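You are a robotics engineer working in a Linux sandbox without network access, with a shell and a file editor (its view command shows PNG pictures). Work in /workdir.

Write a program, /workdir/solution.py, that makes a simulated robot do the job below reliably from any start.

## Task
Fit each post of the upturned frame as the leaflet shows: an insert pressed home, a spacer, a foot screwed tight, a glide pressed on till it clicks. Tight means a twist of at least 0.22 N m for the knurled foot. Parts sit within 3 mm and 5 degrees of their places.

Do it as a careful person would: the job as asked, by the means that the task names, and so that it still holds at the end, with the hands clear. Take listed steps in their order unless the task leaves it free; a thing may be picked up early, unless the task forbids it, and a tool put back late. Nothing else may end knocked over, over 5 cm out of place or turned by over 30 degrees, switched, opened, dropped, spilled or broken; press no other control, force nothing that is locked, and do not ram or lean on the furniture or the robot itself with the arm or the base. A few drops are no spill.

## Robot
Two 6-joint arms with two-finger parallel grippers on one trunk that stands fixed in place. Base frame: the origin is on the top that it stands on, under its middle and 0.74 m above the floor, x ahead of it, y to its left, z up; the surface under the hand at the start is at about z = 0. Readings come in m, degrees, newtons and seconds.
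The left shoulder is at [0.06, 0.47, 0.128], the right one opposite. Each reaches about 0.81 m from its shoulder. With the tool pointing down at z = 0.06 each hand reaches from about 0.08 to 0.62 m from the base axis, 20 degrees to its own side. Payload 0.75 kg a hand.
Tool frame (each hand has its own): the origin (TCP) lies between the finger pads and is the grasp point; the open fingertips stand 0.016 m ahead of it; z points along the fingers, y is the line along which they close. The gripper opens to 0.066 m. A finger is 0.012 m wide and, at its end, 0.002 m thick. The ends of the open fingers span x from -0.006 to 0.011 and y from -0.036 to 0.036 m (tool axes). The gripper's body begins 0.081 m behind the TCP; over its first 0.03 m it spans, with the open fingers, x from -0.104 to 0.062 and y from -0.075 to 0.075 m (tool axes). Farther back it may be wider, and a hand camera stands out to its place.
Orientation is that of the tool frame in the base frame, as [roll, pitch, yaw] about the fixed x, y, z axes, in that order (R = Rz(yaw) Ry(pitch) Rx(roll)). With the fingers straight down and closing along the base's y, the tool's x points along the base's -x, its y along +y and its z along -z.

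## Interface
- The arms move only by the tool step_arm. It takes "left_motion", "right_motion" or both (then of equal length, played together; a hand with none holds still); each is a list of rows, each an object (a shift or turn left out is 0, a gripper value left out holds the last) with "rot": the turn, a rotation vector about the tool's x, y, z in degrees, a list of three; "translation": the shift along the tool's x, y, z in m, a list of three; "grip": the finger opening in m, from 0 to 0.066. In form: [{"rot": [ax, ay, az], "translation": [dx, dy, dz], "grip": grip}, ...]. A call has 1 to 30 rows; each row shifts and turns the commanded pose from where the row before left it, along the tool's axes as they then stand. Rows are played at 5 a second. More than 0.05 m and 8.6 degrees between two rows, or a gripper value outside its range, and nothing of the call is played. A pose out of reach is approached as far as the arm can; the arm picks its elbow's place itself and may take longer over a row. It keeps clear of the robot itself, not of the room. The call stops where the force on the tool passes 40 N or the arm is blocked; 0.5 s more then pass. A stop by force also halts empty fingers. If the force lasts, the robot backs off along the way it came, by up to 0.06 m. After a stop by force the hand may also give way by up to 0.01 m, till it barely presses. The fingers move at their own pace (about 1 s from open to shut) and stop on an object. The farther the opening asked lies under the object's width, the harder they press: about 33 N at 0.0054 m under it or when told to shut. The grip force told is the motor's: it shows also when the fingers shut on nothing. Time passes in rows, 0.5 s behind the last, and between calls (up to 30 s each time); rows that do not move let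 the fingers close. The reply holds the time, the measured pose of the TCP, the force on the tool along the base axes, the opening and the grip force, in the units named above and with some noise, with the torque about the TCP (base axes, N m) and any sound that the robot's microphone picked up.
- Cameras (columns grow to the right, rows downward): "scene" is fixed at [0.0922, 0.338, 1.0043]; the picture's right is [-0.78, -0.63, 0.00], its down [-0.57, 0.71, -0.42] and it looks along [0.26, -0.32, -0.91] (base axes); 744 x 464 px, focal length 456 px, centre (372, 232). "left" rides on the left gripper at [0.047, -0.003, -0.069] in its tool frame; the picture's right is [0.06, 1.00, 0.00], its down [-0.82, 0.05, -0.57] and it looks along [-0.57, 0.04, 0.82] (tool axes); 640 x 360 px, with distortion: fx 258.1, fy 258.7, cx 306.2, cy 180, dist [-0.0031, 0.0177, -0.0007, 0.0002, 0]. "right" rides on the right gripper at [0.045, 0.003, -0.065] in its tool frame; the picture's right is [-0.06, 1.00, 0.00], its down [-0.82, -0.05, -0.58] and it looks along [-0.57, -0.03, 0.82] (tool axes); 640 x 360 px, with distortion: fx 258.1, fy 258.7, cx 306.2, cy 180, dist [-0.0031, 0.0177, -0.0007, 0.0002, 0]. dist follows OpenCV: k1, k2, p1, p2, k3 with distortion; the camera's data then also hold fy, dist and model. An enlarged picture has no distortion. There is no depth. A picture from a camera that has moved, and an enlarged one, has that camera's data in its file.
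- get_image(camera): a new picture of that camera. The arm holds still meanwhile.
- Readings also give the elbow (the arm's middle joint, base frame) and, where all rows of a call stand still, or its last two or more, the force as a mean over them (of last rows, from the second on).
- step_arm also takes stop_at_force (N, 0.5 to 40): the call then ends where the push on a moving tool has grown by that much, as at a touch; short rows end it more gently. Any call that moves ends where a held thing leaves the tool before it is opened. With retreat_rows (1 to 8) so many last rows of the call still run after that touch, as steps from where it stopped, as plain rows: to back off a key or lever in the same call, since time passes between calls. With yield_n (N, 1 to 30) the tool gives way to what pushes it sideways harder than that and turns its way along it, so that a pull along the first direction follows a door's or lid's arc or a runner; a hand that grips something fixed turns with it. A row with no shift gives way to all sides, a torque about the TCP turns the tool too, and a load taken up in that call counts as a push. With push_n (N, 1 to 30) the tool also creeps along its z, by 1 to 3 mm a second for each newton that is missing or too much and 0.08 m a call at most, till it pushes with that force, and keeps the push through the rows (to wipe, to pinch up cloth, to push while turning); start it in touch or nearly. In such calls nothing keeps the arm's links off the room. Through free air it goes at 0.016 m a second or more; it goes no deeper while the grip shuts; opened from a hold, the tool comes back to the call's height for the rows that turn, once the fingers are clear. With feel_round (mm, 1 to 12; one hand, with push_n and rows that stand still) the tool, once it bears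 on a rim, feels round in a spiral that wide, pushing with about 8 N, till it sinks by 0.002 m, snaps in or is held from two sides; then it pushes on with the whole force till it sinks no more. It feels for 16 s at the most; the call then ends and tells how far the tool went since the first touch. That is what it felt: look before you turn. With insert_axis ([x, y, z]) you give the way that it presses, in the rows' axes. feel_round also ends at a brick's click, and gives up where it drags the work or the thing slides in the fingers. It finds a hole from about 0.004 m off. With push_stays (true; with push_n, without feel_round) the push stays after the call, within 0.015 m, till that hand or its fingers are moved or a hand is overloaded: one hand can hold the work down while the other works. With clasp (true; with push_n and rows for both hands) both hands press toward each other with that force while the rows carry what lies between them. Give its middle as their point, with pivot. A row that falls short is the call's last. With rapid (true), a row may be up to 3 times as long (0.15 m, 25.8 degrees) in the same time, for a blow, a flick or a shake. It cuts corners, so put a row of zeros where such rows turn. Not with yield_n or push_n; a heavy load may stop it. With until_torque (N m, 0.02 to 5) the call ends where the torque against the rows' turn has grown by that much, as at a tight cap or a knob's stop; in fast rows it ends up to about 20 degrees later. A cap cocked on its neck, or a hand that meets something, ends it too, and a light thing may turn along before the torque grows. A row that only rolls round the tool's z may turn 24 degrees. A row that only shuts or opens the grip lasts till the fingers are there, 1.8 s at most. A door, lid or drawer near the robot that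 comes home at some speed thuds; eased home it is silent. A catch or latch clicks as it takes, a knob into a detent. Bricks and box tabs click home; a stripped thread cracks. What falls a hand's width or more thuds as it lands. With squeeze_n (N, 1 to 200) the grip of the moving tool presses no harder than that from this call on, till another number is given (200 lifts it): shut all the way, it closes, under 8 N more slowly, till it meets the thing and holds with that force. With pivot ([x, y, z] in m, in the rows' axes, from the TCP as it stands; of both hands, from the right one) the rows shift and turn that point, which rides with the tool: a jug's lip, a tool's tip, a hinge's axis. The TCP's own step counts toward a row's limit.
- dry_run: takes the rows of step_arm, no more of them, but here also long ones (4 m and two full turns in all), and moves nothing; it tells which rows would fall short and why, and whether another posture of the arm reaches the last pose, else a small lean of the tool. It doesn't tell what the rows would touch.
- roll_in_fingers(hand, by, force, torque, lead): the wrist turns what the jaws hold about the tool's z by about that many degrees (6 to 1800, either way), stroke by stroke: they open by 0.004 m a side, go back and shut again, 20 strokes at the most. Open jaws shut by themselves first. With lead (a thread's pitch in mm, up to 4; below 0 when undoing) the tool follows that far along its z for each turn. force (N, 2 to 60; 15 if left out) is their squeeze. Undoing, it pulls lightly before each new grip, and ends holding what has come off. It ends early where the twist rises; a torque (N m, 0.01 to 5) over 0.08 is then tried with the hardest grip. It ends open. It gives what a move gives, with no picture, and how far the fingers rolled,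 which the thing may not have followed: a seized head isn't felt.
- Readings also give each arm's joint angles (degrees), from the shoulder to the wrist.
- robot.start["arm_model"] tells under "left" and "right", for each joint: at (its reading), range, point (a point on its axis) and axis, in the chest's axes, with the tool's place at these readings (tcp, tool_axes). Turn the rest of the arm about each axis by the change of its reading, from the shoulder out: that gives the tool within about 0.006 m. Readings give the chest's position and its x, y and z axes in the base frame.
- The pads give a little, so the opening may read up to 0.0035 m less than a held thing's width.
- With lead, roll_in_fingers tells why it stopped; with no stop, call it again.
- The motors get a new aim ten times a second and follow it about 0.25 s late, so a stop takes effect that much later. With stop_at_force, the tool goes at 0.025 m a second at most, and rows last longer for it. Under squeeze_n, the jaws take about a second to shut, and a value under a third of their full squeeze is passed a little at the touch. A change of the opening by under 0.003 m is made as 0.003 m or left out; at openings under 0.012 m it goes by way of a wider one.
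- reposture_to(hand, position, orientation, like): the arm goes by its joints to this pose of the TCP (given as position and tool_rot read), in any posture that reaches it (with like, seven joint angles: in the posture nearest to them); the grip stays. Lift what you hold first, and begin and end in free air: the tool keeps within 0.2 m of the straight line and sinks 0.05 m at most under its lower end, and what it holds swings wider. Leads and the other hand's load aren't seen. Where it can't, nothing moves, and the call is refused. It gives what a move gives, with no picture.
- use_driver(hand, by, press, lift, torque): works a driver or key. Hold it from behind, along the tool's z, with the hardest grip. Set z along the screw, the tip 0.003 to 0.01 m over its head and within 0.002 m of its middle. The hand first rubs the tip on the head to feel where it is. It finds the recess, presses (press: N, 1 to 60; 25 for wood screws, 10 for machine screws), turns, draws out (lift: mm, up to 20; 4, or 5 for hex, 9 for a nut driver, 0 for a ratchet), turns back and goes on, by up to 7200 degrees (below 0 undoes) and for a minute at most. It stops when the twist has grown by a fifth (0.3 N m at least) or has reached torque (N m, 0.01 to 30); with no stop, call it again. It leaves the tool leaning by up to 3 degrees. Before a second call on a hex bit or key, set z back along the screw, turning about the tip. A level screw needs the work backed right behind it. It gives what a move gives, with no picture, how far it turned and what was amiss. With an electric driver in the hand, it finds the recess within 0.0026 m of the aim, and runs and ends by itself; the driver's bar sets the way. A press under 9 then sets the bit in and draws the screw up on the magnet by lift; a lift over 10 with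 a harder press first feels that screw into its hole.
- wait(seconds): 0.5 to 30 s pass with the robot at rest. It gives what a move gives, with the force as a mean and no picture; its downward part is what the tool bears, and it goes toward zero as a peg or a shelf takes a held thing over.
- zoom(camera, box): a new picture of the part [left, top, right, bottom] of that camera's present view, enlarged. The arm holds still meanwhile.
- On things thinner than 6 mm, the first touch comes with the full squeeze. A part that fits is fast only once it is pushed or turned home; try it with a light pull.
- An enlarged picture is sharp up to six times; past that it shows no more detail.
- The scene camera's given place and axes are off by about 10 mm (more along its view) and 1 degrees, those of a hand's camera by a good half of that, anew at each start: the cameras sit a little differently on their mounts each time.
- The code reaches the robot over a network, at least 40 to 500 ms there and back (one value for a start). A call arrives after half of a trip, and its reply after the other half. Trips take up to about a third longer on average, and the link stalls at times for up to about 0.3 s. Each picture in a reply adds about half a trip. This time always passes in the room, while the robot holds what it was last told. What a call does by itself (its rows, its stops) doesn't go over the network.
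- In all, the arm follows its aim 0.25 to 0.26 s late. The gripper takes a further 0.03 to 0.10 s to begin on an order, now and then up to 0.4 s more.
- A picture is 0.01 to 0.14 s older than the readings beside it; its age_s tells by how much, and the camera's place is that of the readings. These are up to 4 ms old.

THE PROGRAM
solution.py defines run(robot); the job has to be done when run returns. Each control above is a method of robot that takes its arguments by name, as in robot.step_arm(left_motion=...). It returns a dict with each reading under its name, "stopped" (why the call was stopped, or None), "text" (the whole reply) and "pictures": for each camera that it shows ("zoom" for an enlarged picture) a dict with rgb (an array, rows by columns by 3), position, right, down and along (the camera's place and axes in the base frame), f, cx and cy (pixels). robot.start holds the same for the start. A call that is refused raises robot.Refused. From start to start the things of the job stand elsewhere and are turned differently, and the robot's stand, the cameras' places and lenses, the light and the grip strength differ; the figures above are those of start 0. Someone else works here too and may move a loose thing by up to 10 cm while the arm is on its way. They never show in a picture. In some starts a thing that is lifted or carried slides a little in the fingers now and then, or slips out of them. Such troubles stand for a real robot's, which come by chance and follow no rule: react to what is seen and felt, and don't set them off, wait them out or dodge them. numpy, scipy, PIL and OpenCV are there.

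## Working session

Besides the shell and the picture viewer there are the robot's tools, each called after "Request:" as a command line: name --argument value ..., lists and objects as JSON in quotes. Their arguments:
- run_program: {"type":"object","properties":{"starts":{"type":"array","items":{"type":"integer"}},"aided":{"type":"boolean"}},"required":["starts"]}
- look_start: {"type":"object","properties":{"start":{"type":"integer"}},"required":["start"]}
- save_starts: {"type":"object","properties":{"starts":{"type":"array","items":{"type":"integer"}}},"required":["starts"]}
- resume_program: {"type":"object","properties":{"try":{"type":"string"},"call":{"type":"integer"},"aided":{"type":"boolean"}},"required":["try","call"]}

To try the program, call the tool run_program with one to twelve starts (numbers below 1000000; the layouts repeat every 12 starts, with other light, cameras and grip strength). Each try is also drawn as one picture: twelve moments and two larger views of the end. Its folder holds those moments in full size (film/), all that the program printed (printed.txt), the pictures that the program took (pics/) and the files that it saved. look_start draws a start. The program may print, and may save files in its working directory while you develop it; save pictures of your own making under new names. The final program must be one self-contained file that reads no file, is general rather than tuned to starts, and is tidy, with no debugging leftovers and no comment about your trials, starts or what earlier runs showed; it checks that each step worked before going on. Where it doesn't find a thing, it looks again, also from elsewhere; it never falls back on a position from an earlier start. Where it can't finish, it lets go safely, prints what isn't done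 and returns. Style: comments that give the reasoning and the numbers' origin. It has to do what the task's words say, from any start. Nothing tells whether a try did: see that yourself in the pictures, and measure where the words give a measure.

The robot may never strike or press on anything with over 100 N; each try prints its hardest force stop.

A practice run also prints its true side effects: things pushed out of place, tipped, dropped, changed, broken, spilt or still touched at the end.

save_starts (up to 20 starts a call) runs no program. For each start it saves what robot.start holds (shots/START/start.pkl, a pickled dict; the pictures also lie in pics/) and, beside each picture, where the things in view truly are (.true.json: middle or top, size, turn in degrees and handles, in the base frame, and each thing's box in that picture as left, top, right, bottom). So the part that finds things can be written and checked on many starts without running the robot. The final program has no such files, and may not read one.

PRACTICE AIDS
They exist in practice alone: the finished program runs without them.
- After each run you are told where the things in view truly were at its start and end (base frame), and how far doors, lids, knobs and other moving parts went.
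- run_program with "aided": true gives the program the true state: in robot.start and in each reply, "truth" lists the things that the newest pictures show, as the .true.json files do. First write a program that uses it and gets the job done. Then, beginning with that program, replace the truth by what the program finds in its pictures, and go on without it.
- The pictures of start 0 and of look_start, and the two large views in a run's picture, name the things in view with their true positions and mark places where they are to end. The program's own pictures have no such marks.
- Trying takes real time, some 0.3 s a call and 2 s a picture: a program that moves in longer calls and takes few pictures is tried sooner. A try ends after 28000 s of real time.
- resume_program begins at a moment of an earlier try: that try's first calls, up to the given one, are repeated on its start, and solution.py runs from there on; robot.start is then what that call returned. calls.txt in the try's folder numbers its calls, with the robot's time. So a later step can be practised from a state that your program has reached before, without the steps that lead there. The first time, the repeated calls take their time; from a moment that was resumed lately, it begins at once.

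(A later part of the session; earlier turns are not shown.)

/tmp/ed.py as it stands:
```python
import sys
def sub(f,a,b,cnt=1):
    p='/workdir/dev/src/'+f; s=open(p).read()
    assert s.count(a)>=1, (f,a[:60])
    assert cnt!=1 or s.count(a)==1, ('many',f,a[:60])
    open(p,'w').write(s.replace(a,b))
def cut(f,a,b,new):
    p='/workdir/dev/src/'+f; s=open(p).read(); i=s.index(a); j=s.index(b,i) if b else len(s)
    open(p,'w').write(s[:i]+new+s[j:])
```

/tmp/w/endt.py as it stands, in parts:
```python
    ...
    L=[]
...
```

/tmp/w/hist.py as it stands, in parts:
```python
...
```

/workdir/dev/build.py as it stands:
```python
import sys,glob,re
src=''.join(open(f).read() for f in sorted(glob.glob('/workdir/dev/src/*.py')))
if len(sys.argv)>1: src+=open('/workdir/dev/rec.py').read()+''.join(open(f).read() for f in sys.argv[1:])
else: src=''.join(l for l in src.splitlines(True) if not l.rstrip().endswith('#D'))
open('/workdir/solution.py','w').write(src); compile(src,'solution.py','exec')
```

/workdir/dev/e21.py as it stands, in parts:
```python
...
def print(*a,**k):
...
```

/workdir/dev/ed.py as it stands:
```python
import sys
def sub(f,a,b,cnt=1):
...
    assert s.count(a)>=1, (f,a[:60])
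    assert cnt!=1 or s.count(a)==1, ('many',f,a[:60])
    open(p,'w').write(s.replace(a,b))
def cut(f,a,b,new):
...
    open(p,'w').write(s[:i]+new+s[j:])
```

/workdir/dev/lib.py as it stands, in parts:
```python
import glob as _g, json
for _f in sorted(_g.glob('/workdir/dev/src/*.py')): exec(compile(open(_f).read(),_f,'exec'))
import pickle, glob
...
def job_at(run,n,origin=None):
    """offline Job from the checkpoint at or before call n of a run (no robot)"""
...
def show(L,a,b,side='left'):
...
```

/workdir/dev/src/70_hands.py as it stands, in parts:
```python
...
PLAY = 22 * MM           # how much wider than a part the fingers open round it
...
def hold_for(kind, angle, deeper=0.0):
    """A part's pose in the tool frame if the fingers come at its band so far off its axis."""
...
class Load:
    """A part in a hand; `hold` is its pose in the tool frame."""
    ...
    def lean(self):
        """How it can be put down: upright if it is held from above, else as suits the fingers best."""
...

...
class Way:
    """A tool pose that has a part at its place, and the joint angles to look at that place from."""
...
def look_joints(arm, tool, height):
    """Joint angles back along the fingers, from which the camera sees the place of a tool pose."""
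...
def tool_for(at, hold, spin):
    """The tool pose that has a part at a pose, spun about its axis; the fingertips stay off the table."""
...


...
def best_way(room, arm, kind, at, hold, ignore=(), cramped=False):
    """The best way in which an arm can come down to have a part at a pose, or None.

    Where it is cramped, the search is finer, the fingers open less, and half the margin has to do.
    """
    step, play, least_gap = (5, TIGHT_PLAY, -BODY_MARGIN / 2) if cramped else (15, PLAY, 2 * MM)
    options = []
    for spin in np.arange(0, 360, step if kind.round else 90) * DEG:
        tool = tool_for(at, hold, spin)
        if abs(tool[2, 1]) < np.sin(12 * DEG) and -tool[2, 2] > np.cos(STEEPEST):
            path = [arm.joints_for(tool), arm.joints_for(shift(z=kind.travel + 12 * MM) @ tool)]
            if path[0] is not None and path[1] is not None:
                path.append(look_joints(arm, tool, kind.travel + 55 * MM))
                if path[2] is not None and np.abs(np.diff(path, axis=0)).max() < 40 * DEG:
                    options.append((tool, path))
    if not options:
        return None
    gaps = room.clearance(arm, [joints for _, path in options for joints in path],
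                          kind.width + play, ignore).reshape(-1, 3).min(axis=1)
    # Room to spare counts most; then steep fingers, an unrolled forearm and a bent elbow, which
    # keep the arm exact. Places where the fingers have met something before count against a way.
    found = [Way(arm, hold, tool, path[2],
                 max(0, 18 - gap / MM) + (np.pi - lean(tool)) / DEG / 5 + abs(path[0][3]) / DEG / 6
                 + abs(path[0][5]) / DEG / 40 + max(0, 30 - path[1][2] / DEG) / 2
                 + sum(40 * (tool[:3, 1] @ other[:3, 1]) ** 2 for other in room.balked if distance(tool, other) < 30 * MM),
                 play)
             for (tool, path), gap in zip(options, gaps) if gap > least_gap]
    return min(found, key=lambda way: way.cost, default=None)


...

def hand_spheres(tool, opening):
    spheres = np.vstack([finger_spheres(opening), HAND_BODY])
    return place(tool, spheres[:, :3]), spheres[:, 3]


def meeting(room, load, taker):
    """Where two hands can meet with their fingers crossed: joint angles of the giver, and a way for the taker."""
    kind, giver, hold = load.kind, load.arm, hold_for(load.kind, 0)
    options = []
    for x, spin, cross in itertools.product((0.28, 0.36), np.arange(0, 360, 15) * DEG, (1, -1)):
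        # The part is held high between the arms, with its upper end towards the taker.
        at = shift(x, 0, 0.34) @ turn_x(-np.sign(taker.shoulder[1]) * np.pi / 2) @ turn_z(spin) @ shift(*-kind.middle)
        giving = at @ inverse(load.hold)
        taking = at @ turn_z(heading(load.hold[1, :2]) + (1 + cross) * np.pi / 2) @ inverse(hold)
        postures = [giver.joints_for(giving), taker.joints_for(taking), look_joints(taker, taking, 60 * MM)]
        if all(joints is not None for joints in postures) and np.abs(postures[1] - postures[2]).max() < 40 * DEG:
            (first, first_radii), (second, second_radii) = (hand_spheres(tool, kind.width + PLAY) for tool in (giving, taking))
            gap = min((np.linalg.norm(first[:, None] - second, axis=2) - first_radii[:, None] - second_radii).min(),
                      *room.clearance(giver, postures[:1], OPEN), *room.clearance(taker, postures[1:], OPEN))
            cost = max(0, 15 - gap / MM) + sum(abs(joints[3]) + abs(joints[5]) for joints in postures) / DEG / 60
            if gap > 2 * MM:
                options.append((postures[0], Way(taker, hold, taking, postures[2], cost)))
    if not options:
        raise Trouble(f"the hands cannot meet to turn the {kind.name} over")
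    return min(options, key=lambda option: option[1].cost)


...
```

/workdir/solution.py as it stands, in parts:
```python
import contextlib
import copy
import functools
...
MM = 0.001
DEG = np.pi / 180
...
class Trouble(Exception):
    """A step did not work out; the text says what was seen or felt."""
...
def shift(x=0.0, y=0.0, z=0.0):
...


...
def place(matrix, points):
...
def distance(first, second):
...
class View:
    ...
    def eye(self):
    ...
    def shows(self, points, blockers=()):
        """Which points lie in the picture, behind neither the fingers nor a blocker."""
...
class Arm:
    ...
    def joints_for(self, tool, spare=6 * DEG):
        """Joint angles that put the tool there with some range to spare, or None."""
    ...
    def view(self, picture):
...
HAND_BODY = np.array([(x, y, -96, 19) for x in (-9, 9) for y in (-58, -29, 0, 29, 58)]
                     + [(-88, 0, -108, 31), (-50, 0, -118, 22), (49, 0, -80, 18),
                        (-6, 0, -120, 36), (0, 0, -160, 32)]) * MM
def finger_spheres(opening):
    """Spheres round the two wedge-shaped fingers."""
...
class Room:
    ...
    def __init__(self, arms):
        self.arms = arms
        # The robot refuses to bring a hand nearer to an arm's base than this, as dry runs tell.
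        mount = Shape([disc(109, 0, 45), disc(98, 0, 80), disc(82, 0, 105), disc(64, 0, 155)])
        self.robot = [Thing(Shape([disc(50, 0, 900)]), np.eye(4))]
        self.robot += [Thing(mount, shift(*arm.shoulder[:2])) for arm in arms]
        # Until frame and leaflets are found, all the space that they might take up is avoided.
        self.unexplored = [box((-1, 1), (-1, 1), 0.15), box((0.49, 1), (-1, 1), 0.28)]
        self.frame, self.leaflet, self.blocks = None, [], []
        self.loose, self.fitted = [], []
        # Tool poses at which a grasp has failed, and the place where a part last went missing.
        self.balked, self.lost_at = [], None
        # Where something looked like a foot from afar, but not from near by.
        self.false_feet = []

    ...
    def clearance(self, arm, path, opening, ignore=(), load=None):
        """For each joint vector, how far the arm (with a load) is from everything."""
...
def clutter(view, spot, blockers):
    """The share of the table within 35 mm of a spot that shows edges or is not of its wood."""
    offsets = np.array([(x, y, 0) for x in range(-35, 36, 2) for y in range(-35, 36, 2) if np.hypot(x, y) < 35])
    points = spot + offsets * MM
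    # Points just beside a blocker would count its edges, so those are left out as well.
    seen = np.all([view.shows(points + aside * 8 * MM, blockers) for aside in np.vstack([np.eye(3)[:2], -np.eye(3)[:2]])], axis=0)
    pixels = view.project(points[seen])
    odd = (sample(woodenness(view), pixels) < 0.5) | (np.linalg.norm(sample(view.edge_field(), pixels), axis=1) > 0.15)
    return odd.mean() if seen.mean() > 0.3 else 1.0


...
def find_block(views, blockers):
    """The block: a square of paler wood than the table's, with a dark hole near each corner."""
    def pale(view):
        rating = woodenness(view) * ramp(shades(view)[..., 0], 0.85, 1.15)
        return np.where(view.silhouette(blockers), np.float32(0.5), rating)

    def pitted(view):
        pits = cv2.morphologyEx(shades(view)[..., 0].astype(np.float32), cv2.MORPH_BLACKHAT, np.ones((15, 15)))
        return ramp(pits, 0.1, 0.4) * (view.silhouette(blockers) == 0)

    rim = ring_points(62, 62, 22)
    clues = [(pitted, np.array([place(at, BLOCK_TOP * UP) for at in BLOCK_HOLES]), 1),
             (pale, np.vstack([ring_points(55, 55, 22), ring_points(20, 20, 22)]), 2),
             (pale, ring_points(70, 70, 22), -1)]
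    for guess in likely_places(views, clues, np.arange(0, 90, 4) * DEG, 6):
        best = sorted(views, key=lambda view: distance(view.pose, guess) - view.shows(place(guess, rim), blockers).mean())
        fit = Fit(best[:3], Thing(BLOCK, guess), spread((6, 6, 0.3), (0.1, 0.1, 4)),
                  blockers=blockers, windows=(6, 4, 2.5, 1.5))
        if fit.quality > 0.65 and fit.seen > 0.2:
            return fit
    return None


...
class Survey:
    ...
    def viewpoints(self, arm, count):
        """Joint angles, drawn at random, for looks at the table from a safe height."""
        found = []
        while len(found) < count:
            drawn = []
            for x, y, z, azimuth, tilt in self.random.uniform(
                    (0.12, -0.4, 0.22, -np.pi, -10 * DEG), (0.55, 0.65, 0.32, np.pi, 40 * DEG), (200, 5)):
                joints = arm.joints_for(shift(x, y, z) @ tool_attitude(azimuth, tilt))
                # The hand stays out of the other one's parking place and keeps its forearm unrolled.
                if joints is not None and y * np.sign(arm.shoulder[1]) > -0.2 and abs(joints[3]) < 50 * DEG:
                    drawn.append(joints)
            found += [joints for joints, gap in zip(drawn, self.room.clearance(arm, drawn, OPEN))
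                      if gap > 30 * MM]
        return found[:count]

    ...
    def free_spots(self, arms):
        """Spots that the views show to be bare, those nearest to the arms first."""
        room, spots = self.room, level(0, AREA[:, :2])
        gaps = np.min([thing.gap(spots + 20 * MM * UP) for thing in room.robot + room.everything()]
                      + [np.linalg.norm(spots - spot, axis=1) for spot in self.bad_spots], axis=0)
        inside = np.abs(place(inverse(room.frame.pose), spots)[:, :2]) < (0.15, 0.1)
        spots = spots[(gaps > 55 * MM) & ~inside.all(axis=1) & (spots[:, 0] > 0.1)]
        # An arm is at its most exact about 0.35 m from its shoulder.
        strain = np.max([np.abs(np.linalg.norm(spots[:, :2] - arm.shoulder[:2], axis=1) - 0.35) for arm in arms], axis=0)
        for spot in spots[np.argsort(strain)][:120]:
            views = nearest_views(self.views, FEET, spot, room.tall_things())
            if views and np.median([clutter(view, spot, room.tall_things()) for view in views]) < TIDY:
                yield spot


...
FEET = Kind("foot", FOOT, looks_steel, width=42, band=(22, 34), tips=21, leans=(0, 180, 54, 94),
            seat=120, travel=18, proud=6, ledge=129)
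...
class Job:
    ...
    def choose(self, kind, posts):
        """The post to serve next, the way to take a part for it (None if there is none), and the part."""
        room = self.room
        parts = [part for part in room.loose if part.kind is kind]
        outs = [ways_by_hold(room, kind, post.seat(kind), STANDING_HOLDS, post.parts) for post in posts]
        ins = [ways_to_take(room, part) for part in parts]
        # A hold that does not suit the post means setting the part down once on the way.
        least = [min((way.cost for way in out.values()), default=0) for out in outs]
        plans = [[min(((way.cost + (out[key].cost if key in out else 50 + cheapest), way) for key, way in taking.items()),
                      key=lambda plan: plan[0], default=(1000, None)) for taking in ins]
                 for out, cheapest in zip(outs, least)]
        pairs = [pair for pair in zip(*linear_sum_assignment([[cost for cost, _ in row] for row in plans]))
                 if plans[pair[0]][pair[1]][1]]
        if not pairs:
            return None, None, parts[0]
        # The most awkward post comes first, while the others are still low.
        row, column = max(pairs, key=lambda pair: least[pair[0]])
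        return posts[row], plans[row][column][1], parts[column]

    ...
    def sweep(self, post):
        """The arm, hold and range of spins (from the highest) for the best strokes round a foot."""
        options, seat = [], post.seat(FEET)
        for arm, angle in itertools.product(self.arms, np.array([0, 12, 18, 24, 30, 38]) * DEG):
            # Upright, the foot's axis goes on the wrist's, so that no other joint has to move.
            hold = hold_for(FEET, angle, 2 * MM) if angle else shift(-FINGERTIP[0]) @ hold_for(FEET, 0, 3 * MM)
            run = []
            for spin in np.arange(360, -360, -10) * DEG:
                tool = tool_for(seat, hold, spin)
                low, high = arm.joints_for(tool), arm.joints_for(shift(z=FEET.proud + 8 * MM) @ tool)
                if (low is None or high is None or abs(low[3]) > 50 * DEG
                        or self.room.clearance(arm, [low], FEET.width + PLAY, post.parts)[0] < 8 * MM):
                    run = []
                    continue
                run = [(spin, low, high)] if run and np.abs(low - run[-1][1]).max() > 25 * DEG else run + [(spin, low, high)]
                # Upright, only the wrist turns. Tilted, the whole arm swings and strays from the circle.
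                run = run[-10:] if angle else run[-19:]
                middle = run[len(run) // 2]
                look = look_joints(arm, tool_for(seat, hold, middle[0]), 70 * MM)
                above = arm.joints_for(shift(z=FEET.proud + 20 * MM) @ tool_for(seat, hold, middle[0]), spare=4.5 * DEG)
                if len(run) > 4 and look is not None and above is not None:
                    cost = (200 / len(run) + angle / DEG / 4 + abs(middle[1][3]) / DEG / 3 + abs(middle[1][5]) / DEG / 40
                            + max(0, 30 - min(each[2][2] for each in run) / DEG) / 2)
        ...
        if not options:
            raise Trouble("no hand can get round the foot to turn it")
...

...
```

```bash
cd /workdir/dev; cp -r src src_bak5; cat > /tmp/w/p8.py <<'E'
import sys; sys.path.insert(0,'/workdir/dev'); from ed import *
sub('10_geometry','import contextlib\n','''"""Fit the four posts of an upturned stool frame, each with insert, spacer, foot and glide.

The arms' readings are off by millimetres and degrees, anew at each start, while the parts have to
meet within about 1 mm. So the program
1. finds the frame with the hand cameras and measures each arm's errors on it;
2. finds the parts by their colour and outline, however they lie;
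3. goes through the leaflet's steps: four inserts, four spacers, four feet, four glides. It looks at
   a part before taking it, in the hand, and on its post. Inserts and glides are pressed till they
   are heard to snap in, and feet are turned till they resist with more than the twist asked for.
Whatever goes wrong raises Trouble. The hands are then cleared, and the work goes on from what the
cameras show.

Lengths are in m and angles in radians unless something else is said.
"""

import contextlib
''')
sub('60_survey','''    seen = np.all([view.shows(points + aside * 8 * MM, blockers) for aside in np.vstack([np.eye(3)[:2], -np.eye(3)[:2]])], axis=0)
''','''    asides = np.array([(8, 0, 0), (0, 8, 0), (-8, 0, 0), (0, -8, 0)]) * MM
    seen = np.all([view.shows(points + aside, blockers) for aside in asides], axis=0)
''')
sub('60_survey','''        best = sorted(views, key=lambda view: distance(view.pose, guess) - view.shows(place(guess, rim), blockers).mean())
''','''        top = place(guess, rim)
        best = sorted(views, key=lambda view: distance(view.pose, guess) - view.shows(top, blockers).mean())
''')
sub('60_survey','''        strain = np.max([np.abs(np.linalg.norm(spots[:, :2] - arm.shoulder[:2], axis=1) - 0.35) for arm in arms], axis=0)
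''','''        reaches = np.array([np.linalg.norm(spots[:, :2] - arm.shoulder[:2], axis=1) for arm in arms])
        strain = np.abs(reaches - 0.35).max(axis=0)
''')
cut('70_hands','''    # Room to spare counts most; then steep fingers''','''    return min(found, key=lambda way: way.cost, default=None)''','''    found = []
    for (tool, path), gap in zip(options, gaps):
        # Room to spare counts most; then steep fingers, an unrolled forearm and a bent elbow, which
        # keep the arm exact. Places where the fingers have met something before count against a way.
        cost = (max(0, 18 - gap / MM) + (np.pi - lean(tool)) / DEG / 5 + abs(path[0][3]) / DEG / 6
                + abs(path[0][5]) / DEG / 40 + max(0, 30 - path[1][2] / DEG) / 2)
        cost += sum(40 * (tool[:3, 1] @ other[:3, 1]) ** 2 for other in room.balked if distance(tool, other) < 30 * MM)
        if gap > least_gap:
            found.append(Way(arm, hold, tool, path[2], cost, play))
''')
cut('70_hands','def hand_spheres(tool, opening):','def meeting(','''def gap_between_hands(first, second, opening):
    """How far two hands are apart at these tool poses."""
    spheres = np.vstack([finger_spheres(opening), HAND_BODY])
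    centres, radii = spheres[:, :3], spheres[:, 3]
    spans = np.linalg.norm(place(first, centres)[:, None] - place(second, centres), axis=2)
    return (spans - radii[:, None] - radii).min()


''')
cut('70_hands','''            (first, first_radii), (second, second_radii)''','''                      *room.clearance(giver, postures[:1]''','''            gap = min(gap_between_hands(giving, taking, kind.width + PLAY),
''')
cut('80_job','''        # A hold that does not suit the post means setting the part down once on the way.''','''        pairs = [pair''','''        least = [min((way.cost for way in out.values()), default=0) for out in outs]

        def plan(taking, out, cheapest):
            # A hold that does not suit the post means setting the part down once on the way.
            totals = [(way.cost + (out[key].cost if key in out else 50 + cheapest), way) for key, way in taking.items()]
            return min(totals, key=lambda total: total[0], default=(1000, None))

        plans = [[plan(taking, out, cheapest) for taking in ins] for out, cheapest in zip(outs, least)]
''')
cut('80_job','''            run = []
            for spin in np.arange(360''','''        if not options:
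            raise Trouble("no hand can get round''','''            arc = []
            for spin in np.arange(360, -360, -10) * DEG:
                tool = tool_for(seat, hold, spin)
                low, high = arm.joints_for(tool), arm.joints_for(shift(z=FEET.proud + 8 * MM) @ tool)
                if (low is None or high is None or abs(low[3]) > 50 * DEG
                        or self.room.clearance(arm, [low], FEET.width + PLAY, post.parts)[0] < 8 * MM):
                    arc = []
                    continue
                if arc and np.abs(low - arc[-1][1]).max() > 25 * DEG:
                    arc = []
                # Upright, only the wrist turns. Tilted, the whole arm swings and strays from the circle.
                arc = (arc + [(spin, low, high)])[-10 if angle else -19:]
                spins, lows, highs = map(np.array, zip(*arc))
                middle, joints = tool_for(seat, hold, spins[len(arc) // 2]), lows[len(arc) // 2]
                look = look_joints(arm, middle, 70 * MM)
                above = arm.joints_for(shift(z=FEET.proud + 20 * MM) @ middle, spare=4.5 * DEG)
                if len(arc) > 4 and look is not None and above is not None:
                    # Long strokes count most; the rest is as for putting a part down.
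                    cost = (200 / len(arc) + angle / DEG / 4 + abs(joints[3]) / DEG / 3 + abs(joints[5]) / DEG / 40
                            + max(0, 30 - highs[:, 2].min() / DEG) / 2)
                    options.append((Way(arm, hold, middle, look, cost), spins))
''')
sub('50_room','than this, as dry runs tell.','than this; the sizes are from dry_run.')
E
python /tmp/w/p8.py; python build.py; awk 'length>120 {print NR": "length}' ../solution.py; diff -r src_bak5 src | grep -c '^[<>]'; grep -n "def cut" -A8 ed.py; grep -n "def meeting" -B10 -A22 src/70_hands.py | sed -n 1,40p; python build.py e0.py
cat > /tmp/w/h4.py <<'E'
exec(open('/workdir/dev/lib.py').read())
job=job_at('024_start17',420); 
for p in job.posts:
    w,s=job.sweep(p); print(w.arm.side,round(w.cost),len(s),round((np.pi-lean(w.hold))/DEG))
print(job.choose(FEET,job.posts)[1].cost)
a=job.arms[0]; print(meeting(job.room,Load(a,FEET,hold_for(FEET,np.pi)),job.arms[1])[1].cost)
print(len(list(itertools.islice(job.survey.free_spots(job.arms),5))))
E
python /tmp/w/h4.py; grep " screw" ../runs/024_start17/out.txt
```

```text
89
7:def cut(f,a,b,new):
8-    p='/workdir/dev/src/'+f.replace('.py','')+'.py'; s=open(p).read(); i=s.index(a); j=s.index(b,i) if b else len(s)
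9-    open(p,'w').write(s[:i]+new+s[j:])
303-
304-
305-def gap_between_hands(first, second, opening):
306-    """How far two hands are apart at these tool poses."""
307-    spheres = np.vstack([finger_spheres(opening), HAND_BODY])
308-    centres, radii = spheres[:, :3], spheres[:, 3]
309-    spans = np.linalg.norm(place(first, centres)[:, None] - place(second, centres), axis=2)
310-    return (spans - radii[:, None] - radii).min()
311-
312-
313:def meeting(room, load, taker):
314-    """Where two hands can meet with their fingers crossed: joint angles of the giver, and a way for the taker."""
315-    kind, giver, hold = load.kind, load.arm, hold_for(load.kind, 0)
316-    options = []
317-    for x, spin, cross in itertools.product((0.28, 0.36), np.arange(0, 360, 15) * DEG, (1, -1)):
318-        # The part is held high between the arms, with its upper end towards the taker.
319-        at = shift(x, 0, 0.34) @ turn_x(-np.sign(taker.shoulder[1]) * np.pi / 2) @ turn_z(spin) @ shift(*-kind.middle)
320-        giving = at @ inverse(load.hold)
321-        taking = at @ turn_z(heading(load.hold[1, :2]) + (1 + cross) * np.pi / 2) @ inverse(hold)
322-        postures = [giver.joints_for(giving), taker.joints_for(taking), look_joints(taker, taking, 60 * MM)]
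323-        if all(joints is not None for joints in postures) and np.abs(postures[1] - postures[2]).max() < 40 * DEG:
324-            gap = min(gap_between_hands(giving, taking, kind.width + PLAY),
325-                      *room.clearance(giver, postures[:1], OPEN), *room.clearance(taker, postures[1:], OPEN))
326-            cost = max(0, 15 - gap / MM) + sum(abs(joints[3]) + abs(joints[5]) for joints in postures) / DEG / 60
327-            if gap > 2 * MM:
328-                options.append((postures[0], Way(taker, hold, taking, postures[2], cost)))
329-    if not options:
330-        raise Trouble(f"the hands cannot meet to turn the {kind.name} over")
331-    return min(options, key=lambda option: option[1].cost)
332-
333-
334-def hand_over(room, load):
335-    """Pass a part that is held from below or from the side to the other hand, which takes it from above."""
left 11 19 0
right 11 19 0
right 27 10 24
left 11 19 0
 choose [[1, 22, 30, 8], [1, 4, 1, 2], [9, 12, 13, 9], [1, 21, 30, 8]] [0, 0, 5, 0]
7.777009016291128
6.526809771472523
5
 screw right 24 10 27
 screw left 0 19 11
 screw right 0 19 11
 screw left 0 19 11
```

Request:
run_program --starts '[13,19,20,21,22,23]' --aided true

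```text
start 13: the program ran to its end; ended at 3062 s after 1256 calls; force stops 0; side effects: none; picture: runs/025_start13/film.png
truly, at the start (base frame, m): upturned stool frame middle [0.231, 0.169, 0.06], turned 52.0 degrees; brass spacer middle [0.429, 0.297, 0.006], turned -26.0 degrees; brass spacer middle [0.483, 0.339, 0.006], turned 23.0 degrees; brass spacer middle [0.591, 0.392, 0.006], turned 144.0 degrees; brass spacer middle [0.457, 0.424, 0.006], turned -122.0 degrees; push-in insert middle [0.439, 0.141, 0.015], turned 13.0 degrees; knurled foot middle [0.289, -0.132, 0.024], turned -98.0 degrees; rubber glide middle [0.458, 0.078, 0.006], turned -163.0 degrees; push-in insert middle [0.336, 0.41, 0.015], turned -158.0 degrees; knurled foot middle [0.133, -0.141, 0.02], turned 54.0 degrees; rubber glide middle [0.523, -0.155, 0.006], turned 157.0 degrees; push-in insert middle [0.383, 0.499, 0.015], turned 175.0 degrees; knurled foot middle [0.202, -0.096, 0.02], turned -81.0 degrees; rubber glide middle [0.551, -0.299, 0.006], turned -35.0 degrees; push-in insert middle [0.241, 0.424, 0.015], turned -85.0 degrees; knurled foot middle [0.447, -0.044, 0.02], turned 23.0 degrees
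truly, at the end (base frame, m): upturned stool frame middle [0.23, 0.17, 0.06], turned 52.0 degrees; brass spacer middle [0.094, 0.117, 0.132], turned 12.0 degrees; brass spacer middle [0.366, 0.222, 0.132], turned 40.0 degrees; brass spacer middle [0.213, 0.025, 0.132], turned -23.0 degrees; push-in insert middle [0.366, 0.222, 0.115], turned 52.0 degrees; knurled foot middle [0.212, 0.025, 0.14], turned -19.0 degrees; rubber glide middle [0.248, 0.315, 0.16], turned 115.0 degrees; push-in insert middle [0.212, 0.025, 0.115], turned 142.0 degrees; knurled foot middle [0.094, 0.117, 0.14], turned 18.0 degrees; rubber glide middle [0.212, 0.025, 0.16], turned -136.0 degrees; push-in insert middle [0.094, 0.117, 0.115], turned -128.0 degrees; knurled foot middle [0.248, 0.315, 0.14], turned -137.0 degrees; rubber glide middle [0.094, 0.117, 0.16], turned -150.0 degrees; push-in insert middle [0.248, 0.315, 0.115], turned -128.0 degrees; knurled foot middle [0.366, 0.222, 0.14], turned 43.0 degrees; rubber glide middle [0.366, 0.222, 0.16], turned 18.0 degrees

start 19: the program ran to its end; ended at 2527 s after 1238 calls; force stops 0; side effects: none; picture: runs/025_start19/film.png
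truly, at the start (base frame, m): upturned stool frame middle [0.335, 0.115, 0.06], turned -90.0 degrees; brass spacer middle [0.284, 0.3, 0.006], turned -56.0 degrees; brass spacer middle [0.421, 0.375, 0.006], turned 114.0 degrees; brass spacer middle [0.455, 0.487, 0.006], turned -162.0 degrees; brass spacer middle [0.457, 0.44, 0.006], turned -85.0 degrees; push-in insert middle [0.058, 0.326, 0.015], turned 109.0 degrees; knurled foot middle [0.171, 0.051, 0.02], turned -126.0 degrees; rubber glide middle [0.484, 0.004, 0.006], turned -142.0 degrees; push-in insert middle [0.118, 0.249, 0.015], turned 43.0 degrees; knurled foot middle [0.42, -0.22, 0.02], turned -10.0 degrees; rubber glide middle [0.469, -0.1, 0.006], turned -3.0 degrees; push-in insert middle [0.245, 0.463, 0.015], turned 119.0 degrees; knurled foot middle [0.164, -0.048, 0.02], turned 135.0 degrees; rubber glide middle [0.399, -0.14, 0.006], turned 21.0 degrees; push-in insert middle [0.167, 0.132, 0.015], turned -117.0 degrees; knurled foot middle [0.113, -0.158, 0.02], turned 97.0 degrees
truly, at the end (base frame, m): upturned stool frame middle [0.334, 0.116, 0.06], turned -90.0 degrees; brass spacer middle [0.41, 0.24, 0.132], turned -104.0 degrees; push-in insert middle [-0.025, 0.284, 0.015], turned 111.0 degrees; knurled foot middle [0.41, 0.24, 0.14], turned -172.0 degrees; rubber glide middle [0.41, 0.24, 0.16], turned 112.0 degrees; push-in insert middle [0.41, 0.24, 0.115], turned 90.0 degrees; knurled foot middle [0.42, -0.22, 0.02], turned -10.0 degrees; rubber glide middle [0.259, -0.009, 0.16], turned -19.0 degrees; push-in insert middle [0.26, 0.241, 0.115], turned 0.0 degrees; knurled foot middle [0.26, 0.241, 0.14], turned -151.0 degrees; rubber glide middle [0.399, -0.14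, 0.006], turned 21.0 degrees; push-in insert middle [0.259, -0.009, 0.115], turned -90.0 degrees; knurled foot middle [0.259, -0.009, 0.14], turned 23.0 degrees; rubber glide middle [0.26, 0.241, 0.16], turned -177.0 degrees; short tube middle [0.445, -0.43, 0.013], turned 0.0 degrees; long tube middle [0.365, -0.36, 0.013], turned 0.0 degrees
Setback: no insert was found.
Setback: the fingers closed to 0 mm, not on the insert.
Setback: no insert was found.
Setback: the fingers closed to 0 mm, not on the insert.
Setback: no insert was found.
Setback: the fingers closed to 0 mm, not on the insert.
Setback: the fingers closed to 0 mm, not on the insert.
Setback: the insert is no longer where it was.
Setback: no insert was found.
Not done on post 3: insert, spacer, foot, glide.

start 20: the program ran to its end; ended at 2781 s after 1138 calls; force stops 0; side effects: none; picture: runs/025_start20/film.png
truly, at the start (base frame, m): upturned stool frame middle [0.342, 0.123, 0.06], turned -89.0 degrees; brass spacer middle [0.243, 0.305, 0.006], turned 105.0 degrees; brass spacer middle [0.638, 0.387, 0.006], turned -111.0 degrees; brass spacer middle [0.205, 0.254, 0.006], turned 161.0 degrees; brass spacer middle [0.192, 0.441, 0.006], turned -85.0 degrees; push-in insert middle [0.19, 0.371, 0.015], turned 66.0 degrees; knurled foot middle [0.145, 0.162, 0.02], turned -66.0 degrees; rubber glide middle [0.466, -0.118, 0.006], turned -14.0 degrees; push-in insert middle [0.47, 0.34, 0.015], turned -122.0 degrees; knurled foot middle [0.157, -0.15, 0.02], turned 105.0 degrees; rubber glide middle [0.537, -0.189, 0.006], turned 132.0 degrees; push-in insert middle [0.401, 0.379, 0.015], turned -77.0 degrees; knurled foot middle [0.18, -0.027, 0.02], turned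 -153.0 degrees; rubber glide middle [0.481, 0.012, 0.006], turned 24.0 degrees; push-in insert middle [0.299, 0.404, 0.015], turned -171.0 degrees; knurled foot middle [0.442, -0.22, 0.02], turned 20.0 degrees
truly, at the end (base frame, m): upturned stool frame middle [0.342, 0.122, 0.06], turned -89.0 degrees; brass spacer middle [0.415, 0.248, 0.132], turned -171.0 degrees; brass spacer middle [0.418, -0.001, 0.132], turned 80.0 degrees; push-in insert middle [0.418, -0.002, 0.115], turned -179.0 degrees; knurled foot middle [0.265, 0.246, 0.14], turned -39.0 degrees; rubber glide middle [0.265, 0.246, 0.16], turned 61.0 degrees; push-in insert middle [0.265, 0.246, 0.115], turned 91.0 degrees; knurled foot middle [0.268, -0.004, 0.14], turned 81.0 degrees; rubber glide middle [0.268, -0.004, 0.16], turned -168.0 degrees; push-in insert middle [0.268, -0.004, 0.115], turned -179.0 degrees; knurled foot middle [0.415, 0.248, 0.14], turned -139.0 degrees; rubber glide middle [0.415, 0.248, 0.16], turned 106.0 degrees; push-in insert middle [0.415, 0.248, 0.115], turned -179.0 degrees; knurled foot middle [0.418, -0.002, 0.14], turned 4.0 degrees; rubber glide middle [0.418, -0.002, 0.16], turned 161.0 degrees; short tube middle [0.285, -0.43, 0.013], turned 0.0 degrees

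start 21: the program ran to its end; ended at 2586 s after 1128 calls; force stops 0; side effects: none; picture: runs/025_start21/film.png
truly, at the start (base frame, m): upturned stool frame middle [0.335, 0.165, 0.06], turned -90.0 degrees; brass spacer middle [0.446, 0.416, 0.006], turned -28.0 degrees; brass spacer middle [0.592, 0.455, 0.006], turned 139.0 degrees; brass spacer middle [0.376, 0.411, 0.006], turned -54.0 degrees; brass spacer middle [0.18, 0.397, 0.006], turned -99.0 degrees; push-in insert middle [0.277, 0.513, 0.015], turned -122.0 degrees; knurled foot middle [0.074, -0.2, 0.02], turned 105.0 degrees; rubber glide middle [0.12, -0.122, 0.006], turned -2.0 degrees; push-in insert middle [0.474, 0.291, 0.015], turned 42.0 degrees; knurled foot middle [0.406, -0.142, 0.02], turned 67.0 degrees; rubber glide middle [0.411, -0.066, 0.006], turned 42.0 degrees; push-in insert middle [0.249, 0.377, 0.015], turned 103.0 degrees; knurled foot middle [0.141, 0.176, 0.02], turned 95.0 degrees; rubber glide middle [0.491, 0.179, 0.006], turned 74.0 degrees; push-in insert middle [0.163, 0.286, 0.015], turned -85.0 degrees; knurled foot middle [0.191, 0.074, 0.02], turned 45.0 degrees
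truly, at the end (base frame, m): upturned stool frame middle [0.334, 0.165, 0.06], turned -90.0 degrees; brass spacer middle [0.41, 0.041, 0.132], turned -106.0 degrees; push-in insert middle [0.259, 0.29, 0.115], turned -90.0 degrees; knurled foot middle [0.26, 0.04, 0.14], turned 27.0 degrees; rubber glide middle [0.259, 0.29, 0.16], turned 44.0 degrees; push-in insert middle [0.41, 0.041, 0.115], turned -90.0 degrees; knurled foot middle [0.41, 0.041, 0.14], turned -115.0 degrees; rubber glide middle [0.26, 0.04, 0.16], turned 57.0 degrees; push-in insert middle [0.26, 0.04, 0.115], turned -90.0 degrees; knurled foot middle [0.409, 0.291, 0.14], turned 78.0 degrees; rubber glide middle [0.409, 0.291, 0.16], turned 44.0 degrees; push-in insert middle [0.409, 0.291, 0.115], turned 90.0 degrees; knurled foot middle [0.259, 0.29, 0.14], turned -134.0 degrees; rubber glide middle [0.41, 0.041, 0.16], turned -164.0 degrees; short tube middle [0.285, -0.38, 0.013], turned 0.0 degrees; short tube middle [0.445, -0.38, 0.013], turned 0.0 degrees

start 22: the program ran to its end; ended at 2566 s after 1069 calls; force stops 0; side effects: none; picture: runs/025_start22/film.png
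truly, at the start (base frame, m): upturned stool frame middle [0.335, 0.165, 0.06], turned -90.0 degrees; brass spacer middle [0.379, 0.436, 0.006], turned 30.0 degrees; brass spacer middle [0.44, 0.364, 0.006], turned -18.0 degrees; brass spacer middle [0.454, 0.455, 0.006], turned -111.0 degrees; brass spacer middle [0.39, 0.374, 0.006], turned 77.0 degrees; push-in insert middle [0.285, 0.368, 0.015], turned 111.0 degrees; knurled foot middle [0.477, 0.128, 0.02], turned -97.0 degrees; rubber glide middle [0.146, 0.055, 0.006], turned -146.0 degrees; push-in insert middle [0.255, 0.462, 0.015], turned -72.0 degrees; knurled foot middle [0.428, -0.112, 0.02], turned 28.0 degrees; rubber glide middle [0.573, -0.098, 0.006], turned -3.0 degrees; push-in insert middle [0.542, 0.483, 0.015], turned -23.0 degrees; knurled foot middle [0.302, -0.029, 0.02], turned 111.0 degrees; rubber glide middle [0.41, -0.039, 0.006], turned -99.0 degrees; push-in insert middle [0.145, 0.233, 0.015], turned -45.0 degrees; knurled foot middle [0.189, -0.119, 0.02], turned -88.0 degrees
truly, at the end (base frame, m): upturned stool frame middle [0.334, 0.165, 0.06], turned -90.0 degrees; push-in insert middle [0.409, 0.04, 0.115], turned -90.0 degrees; knurled foot middle [0.409, 0.04, 0.14], turned 23.0 degrees; rubber glide middle [0.409, 0.29, 0.16], turned -101.0 degrees; push-in insert middle [0.259, 0.04, 0.115], turned 180.0 degrees; knurled foot middle [0.409, 0.29, 0.14], turned -32.0 degrees; rubber glide middle [0.409, 0.04, 0.16], turned 27.0 degrees; push-in insert middle [0.409, 0.29, 0.115], turned 0.0 degrees; knurled foot middle [0.259, 0.29, 0.14], turned 123.0 degrees; rubber glide middle [0.259, 0.29, 0.16], turned -158.0 degrees; push-in insert middle [0.259, 0.29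, 0.115], turned 0.0 degrees; knurled foot middle [0.259, 0.04, 0.14], turned -44.0 degrees; rubber glide middle [0.259, 0.04, 0.16], turned 43.0 degrees; short tube middle [0.285, -0.38, 0.013], turned 0.0 degrees; short tube middle [0.445, -0.38, 0.013], turned 0.0 degrees; long tube middle [0.365, -0.31, 0.013], turned 0.0 degrees

start 23: the program ran to its end; ended at 3481 s after 1467 calls; force stops 0; side effects: none; picture: runs/025_start23/film.png
truly, at the start (base frame, m): upturned stool frame middle [0.241, 0.079, 0.06], turned -82.0 degrees; brass spacer middle [0.141, 0.36, 0.006], turned 42.0 degrees; brass spacer middle [0.39, 0.02, 0.006], turned -144.0 degrees; brass spacer middle [0.372, 0.34, 0.006], turned 146.0 degrees; push-in insert middle [0.49, 0.354, 0.015], turned -179.0 degrees; knurled foot middle [0.334, -0.249, 0.02], turned -85.0 degrees; rubber glide middle [0.391, 0.252, 0.006], turned -88.0 degrees; push-in insert middle [0.338, 0.458, 0.015], turned -151.0 degrees; knurled foot middle [0.503, -0.168, 0.02], turned -111.0 degrees; rubber glide middle [0.583, -0.204, 0.006], turned -5.0 degrees; push-in insert middle [0.465, 0.458, 0.015], turned -98.0 degrees; knurled foot middle [0.323, -0.128, 0.024], turned -93.0 degrees; rubber glide middle [0.449, 0.085, 0.006], turned -38.0 degrees; push-in insert middle [0.465, 0.239, 0.015], turned 133.0 degrees; knurled foot middle [0.483, -0.061, 0.02], turned 121.0 degrees; rubber glide middle [0.404, -0.119, 0.006], turned -27.0 degrees
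truly, at the end (base frame, m): upturned stool frame middle [0.24, 0.08, 0.06], turned -82.0 degrees; brass spacer middle [0.333, -0.033, 0.132], turned -96.0 degrees; brass spacer middle [0.184, -0.055, 0.132], turned -68.0 degrees; brass spacer middle [0.297, 0.214, 0.132], turned 92.0 degrees; brass spacer middle [0.149, 0.193, 0.132], turned 135.0 degrees; push-in insert middle [0.297, 0.214, 0.115], turned -172.0 degrees; knurled foot middle [0.332, -0.033, 0.14], turned -153.0 degrees; rubber glide middle [0.297, 0.214, 0.16], turned -126.0 degrees; push-in insert middle [0.332, -0.033, 0.115], turned 8.0 degrees; knurled foot middle [0.184, -0.055, 0.14], turned -89.0 degrees; rubber glide middle [0.332, -0.033, 0.16], turned 19.0 degrees; push-in insert middle [0.148, 0.193, 0.115], turned -172.0 degrees; knurled foot middle [0.297, 0.214, 0.14], turned 148.0 degrees; rubber glide middle [0.148, 0.193, 0.16], turned 18.0 degrees; push-in insert middle [0.184, -0.055, 0.115], turned 98.0 degrees; knurled foot middle [0.148, 0.193, 0.14], turned 8.0 degrees
Setback: the spacer has slipped out of the fingers.
Setback: the fingers closed to 0 mm, not on the spacer.
Setback: the spacer has slipped out of the fingers.
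Setback: the fingers closed to 0 mm, not on the spacer.
Setback: the spacer has slipped out of the fingers.
Setback: the fingers closed to 0 mm, not on the spacer.
Setback: the fingers closed to 0 mm, not on the spacer.
Setback: the spacer is no longer where it was.
Setback: the spacer has slipped out of the fingers.
Setback: the spacer has slipped out of the fingers.
Setback: the foot has slipped out of the fingers.
```

```bash
cd /workdir/runs; python /tmp/w/hist.py 025_start19 insert 0 400; grep survey 025_start19/out.txt; python /tmp/w/seq.py 025_start19 0 620 | cut -c1-200;  python /tmp/w/seq.py 025_start23 280 760 | cut -c1-220; python /tmp/w/endt.py 025_start13 025_start20 025_start21 025_start22 025_start23 | sed 's/np.float64//g'
```

```text
0 [ 58. 326.  15.] 0 ['scene', 'right', 'left']
0 [118. 249.  15.] 0 ['scene', 'right', 'left']
0 [245. 463.  15.] 0 ['scene', 'right', 'left']
0 [167. 132.  15.] 0 ['scene', 'right', 'left']
102 [427. 239. 194.] 0 ['left']
118 [410. 240. 116.] 0 ['left']
145 [259. -25. 191.] 1 ['left']
163 [260. -10. 116.] 0 ['left']
220 [260. 225. 191.] 1 ['left']
234 [260. 240. 116.] 0 ['left']
88 survey 20 iissssffffgggg
CK 88 
take 93 insert left [113 251 24.] 0 1 22 1.74 [1 -1.4 0.4] 0.5 [([58, 326, 15], 0), ([118, 249, 15], 0), ([245, 463, 15], 0), ([167, 132, 15], 0)]
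over 106 
CK 113 
CK 131 
take 136 insert left [163 134 25.] 0 1 22 1.73 [0.1 -0.5 -0.5] 0.5 [([58, 326, 15], 0), ([245, 463, 15], 0), ([167, 132, 15], 0)]
over 150 
CK 158 
CK 178 
take 211 insert left [239 466 24.] 0 1 22 1.73 [0.1 -0.5 -0 ] 0.5 [([58, 326, 15], 0), ([245, 463, 15], 0)]
over 222 
CK 229 
CK 248 
T 312 no insert was found [([58, 326, 15], 0)]
T 324 fingers closed to 0 mm, not on insert 
T 392 no insert was found 
T 405 fingers closed to 0 mm, not on insert 
T 470 no insert was found 
T 480 fingers closed to 0 mm, not on insert 
take 551 insert left [51 325 24.] 20 5 22 1.76 [2.5 1.1 1 ] 0.1 
T 555 fingers closed to 0 mm, not on insert [([-25, 284, 15], 0)]
T 564 insert is no longer where it was 
CK 285 
CK 314 
take 319 insert right [404 -246 24.] 0 0 22 1.71 [0.1 -0.1 -0.1] 0.8 [([416, -241, 15], 0)]
over 334 
CK 341 
CK 360 
take 376 spacer left [134 356 6.] 20 8 22 1.78 [-1.3 -0.1 -1 ] 0.0 [([141, 360, 6], 0), ([390, 20, 6], 0), ([372, 340, 6], 0), ([194, 359, 6], 0)]
over 395 
CK 409 
CK 436 
take 447 spacer right [160 -281 6.] 0 0 22 1.71 [0.3 0.2 0.5] 0.2 [([172, -278, 6], 0), ([390, 20, 6], 0)]
T 454 spacer has slipped out of fingers [([166, -281, 6], 0), ([390, 20, 6], 0)]
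T 466 fingers closed to 0 mm, not on spacer [([166, -281, 6], 0), ([390, 20, 6], 0), ([372, 340, 6], 0), ([194, 359, 6], 0)]
take 481 spacer left [364 336 6.] 0 0 22 1.78 [-0 0.2 0.2] 0.0 
T 488 spacer has slipped out of fingers [([166, -281, 6], 0), ([390, 20, 6], 0), ([345, 200, 6], 180), ([194, 359, 6], 0)]
T 498 fingers closed to 0 mm, not on spacer 
take 511 spacer left [188 355 6.] 0 0 22 1.73 [-1.4 0.6 1 ] 0.1 
T 518 spacer has slipped out of fingers [([166, -281, 6], 0), ([390, 20, 6], 0), ([345, 200, 6], 180), ([235, 293, 6], 0)]
T 528 fingers closed to 0 mm, not on spacer 
take 535 spacer left [379 15 6.] 20 9 22 1.54 [0.2 0.1 -1 ] 0.1 
T 539 fingers closed to 0 mm, not on spacer [([166, -281, 6], 0), ([426, -58, 6], 0), ([345, 200, 6], 180), ([235, 293, 6], 0)]
T 548 spacer is no longer where it was [([166, -281, 6], 0), ([426, -58, 6], 0), ([345, 200, 6], 180)]
take 562 spacer left [336 195 6.] 40 27 22 1.83 [1 1.2 0 ] 0.5 [([166, -281, 6], 0), ([426, -58, 6], 0), ([345, 200, 6], 180), ([235, 293, 6], 0)]
T 569 spacer has slipped out of fingers [([166, -281, 6], 0), ([426, -58, 6], 0), ([378, 183, 6], 180), ([235, 293, 6], 0)]
take 579 spacer right [415 -64 6.] 0 4 22 1.74 [0 0.9 -0.2] 0.1 
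over 591 
CK 596 
CK 601 
take 612 spacer left [227 288 6.] 0 8 22 1.55 [-0 0.5 -0.3] 0.2 [([166, -281, 6], 0), ([378, 183, 6], 180), ([235, 293, 6], 0)]
T 617 spacer has slipped out of fingers [([166, -281, 6], 0), ([378, 183, 6], 180), ([216, 285, 8], 3)]
take 629 spacer left [202 280 6.] 10 9 22 1.82 [0.2 0.3 0.8] 0.3 [([166, -281, 6], 0), ([378, 183, 6], 180), ([211, 284, 6], 0)]
over 644 
over 661 
CK 669 
CK 675 
take 689 spacer left [369 178 6.] 20 4 22 1.75 [-0.6 0.8 -1.4] 0.0 [([166, -281, 6], 0), ([378, 183, 6], 180), ([148, 192, 134], 7)]
over 703 
CK 708 
CK 713 
025_start13
   [('insert', (115.0), 0, 0), ('spacer', (132.0), 0, 0), ('foot', (140.0), 0, 0), ('glide', (160.0), 0, 0)]
   [('insert', (115.0), 0, 0), ('spacer', (132.0), 0, 0), ('foot', (140.0), 0, 0), ('glide', (160.0), 0, 0)]
   [('insert', (115.0), 1, 0), ('spacer', (132.0), 1, 0), ('foot', (140.0), 1, 0), ('glide', (160.0), 1, 0)]
   [('insert', (115.0), 0, 0), ('spacer', (132.0), 1, 0), ('foot', (140.0), 0, 0), ('glide', (160.0), 0, 0)]
025_start20
   [('insert', (115.0), 1, 0), ('spacer', (132.0), 1, 0), ('foot', (140.0), 1, 0), ('glide', (160.0), 1, 0)]
   [('insert', (115.0), 1, 0), ('spacer', (132.0), 2, 0), ('foot', (140.0), 1, 0), ('glide', (160.0), 1, 0)]
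   [('insert', (115.0), 0, 0), ('spacer', (132.0), 0, 0), ('foot', (140.0), 0, 0), ('glide', (160.0), 0, 0)]
   [('insert', (115.0), 0, 0), ('spacer', (132.0), 0, 0), ('foot', (140.0), 0, 0), ('glide', (160.0), 0, 0)]
025_start21
   [('insert', (115.0), 1, 0), ('spacer', (132.0), 1, 0), ('foot', (140.0), 1, 0)]
   [('insert', (115.0), 1, 0), ('spacer', (132.0), 1, 0), ('foot', (140.0), 1, 0), ('glide', (160.0), 1, 0)]
   [('insert', (115.0), 1, 0), ('spacer', (132.0), 1, 0), ('foot', (140.0), 1, 0), ('glide', (160.0), 1, 0)]
   [('insert', (115.0), 0, 0), ('spacer', (132.0), 0, 0), ('foot', (140.0), 0, 0), ('glide', (160.0), 0, 0)]
025_start22
   [('insert', (115.0), 0, 0), ('spacer', (132.0), 1, 0), ('foot', (140.0), 0, 0), ('glide', (160.0), 0, 0)]
   [('insert', (115.0), 0, 0), ('spacer', (132.0), 0, 0), ('foot', (140.0), 0, 0)]
   [('insert', (115.0), 0, 0), ('spacer', (132.0), 1, 0), ('foot', (140.0), 0, 0), ('glide', (160.0), 0, 0)]
   [('insert', (115.0), 0, 0), ('spacer', (132.0), 0, 0), ('foot', (140.0), 0, 0), ('glide', (160.0), 0, 0)]
025_start23
   [('insert', (115.0), 0, 0), ('spacer', (132.0), 1, 0), ('foot', (140.0), 0, 0), ('glide', (160.0), 0, 0)]
   [('insert', (115.0), 1, 0), ('spacer', (132.0), 1, 0), ('foot', (140.0), 1, 0)]
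   [('insert', (115.0), 0, 0), ('spacer', (132.0), 0, 180), ('foot', (140.0), 0, 0), ('glide', (160.0), 0, 0)]
   [('insert', (115.0), 0, 0), ('spacer', (132.0), 1, 0), ('foot', (140.0), 0, 0), ('glide', (160.0), 0, 0)]
```

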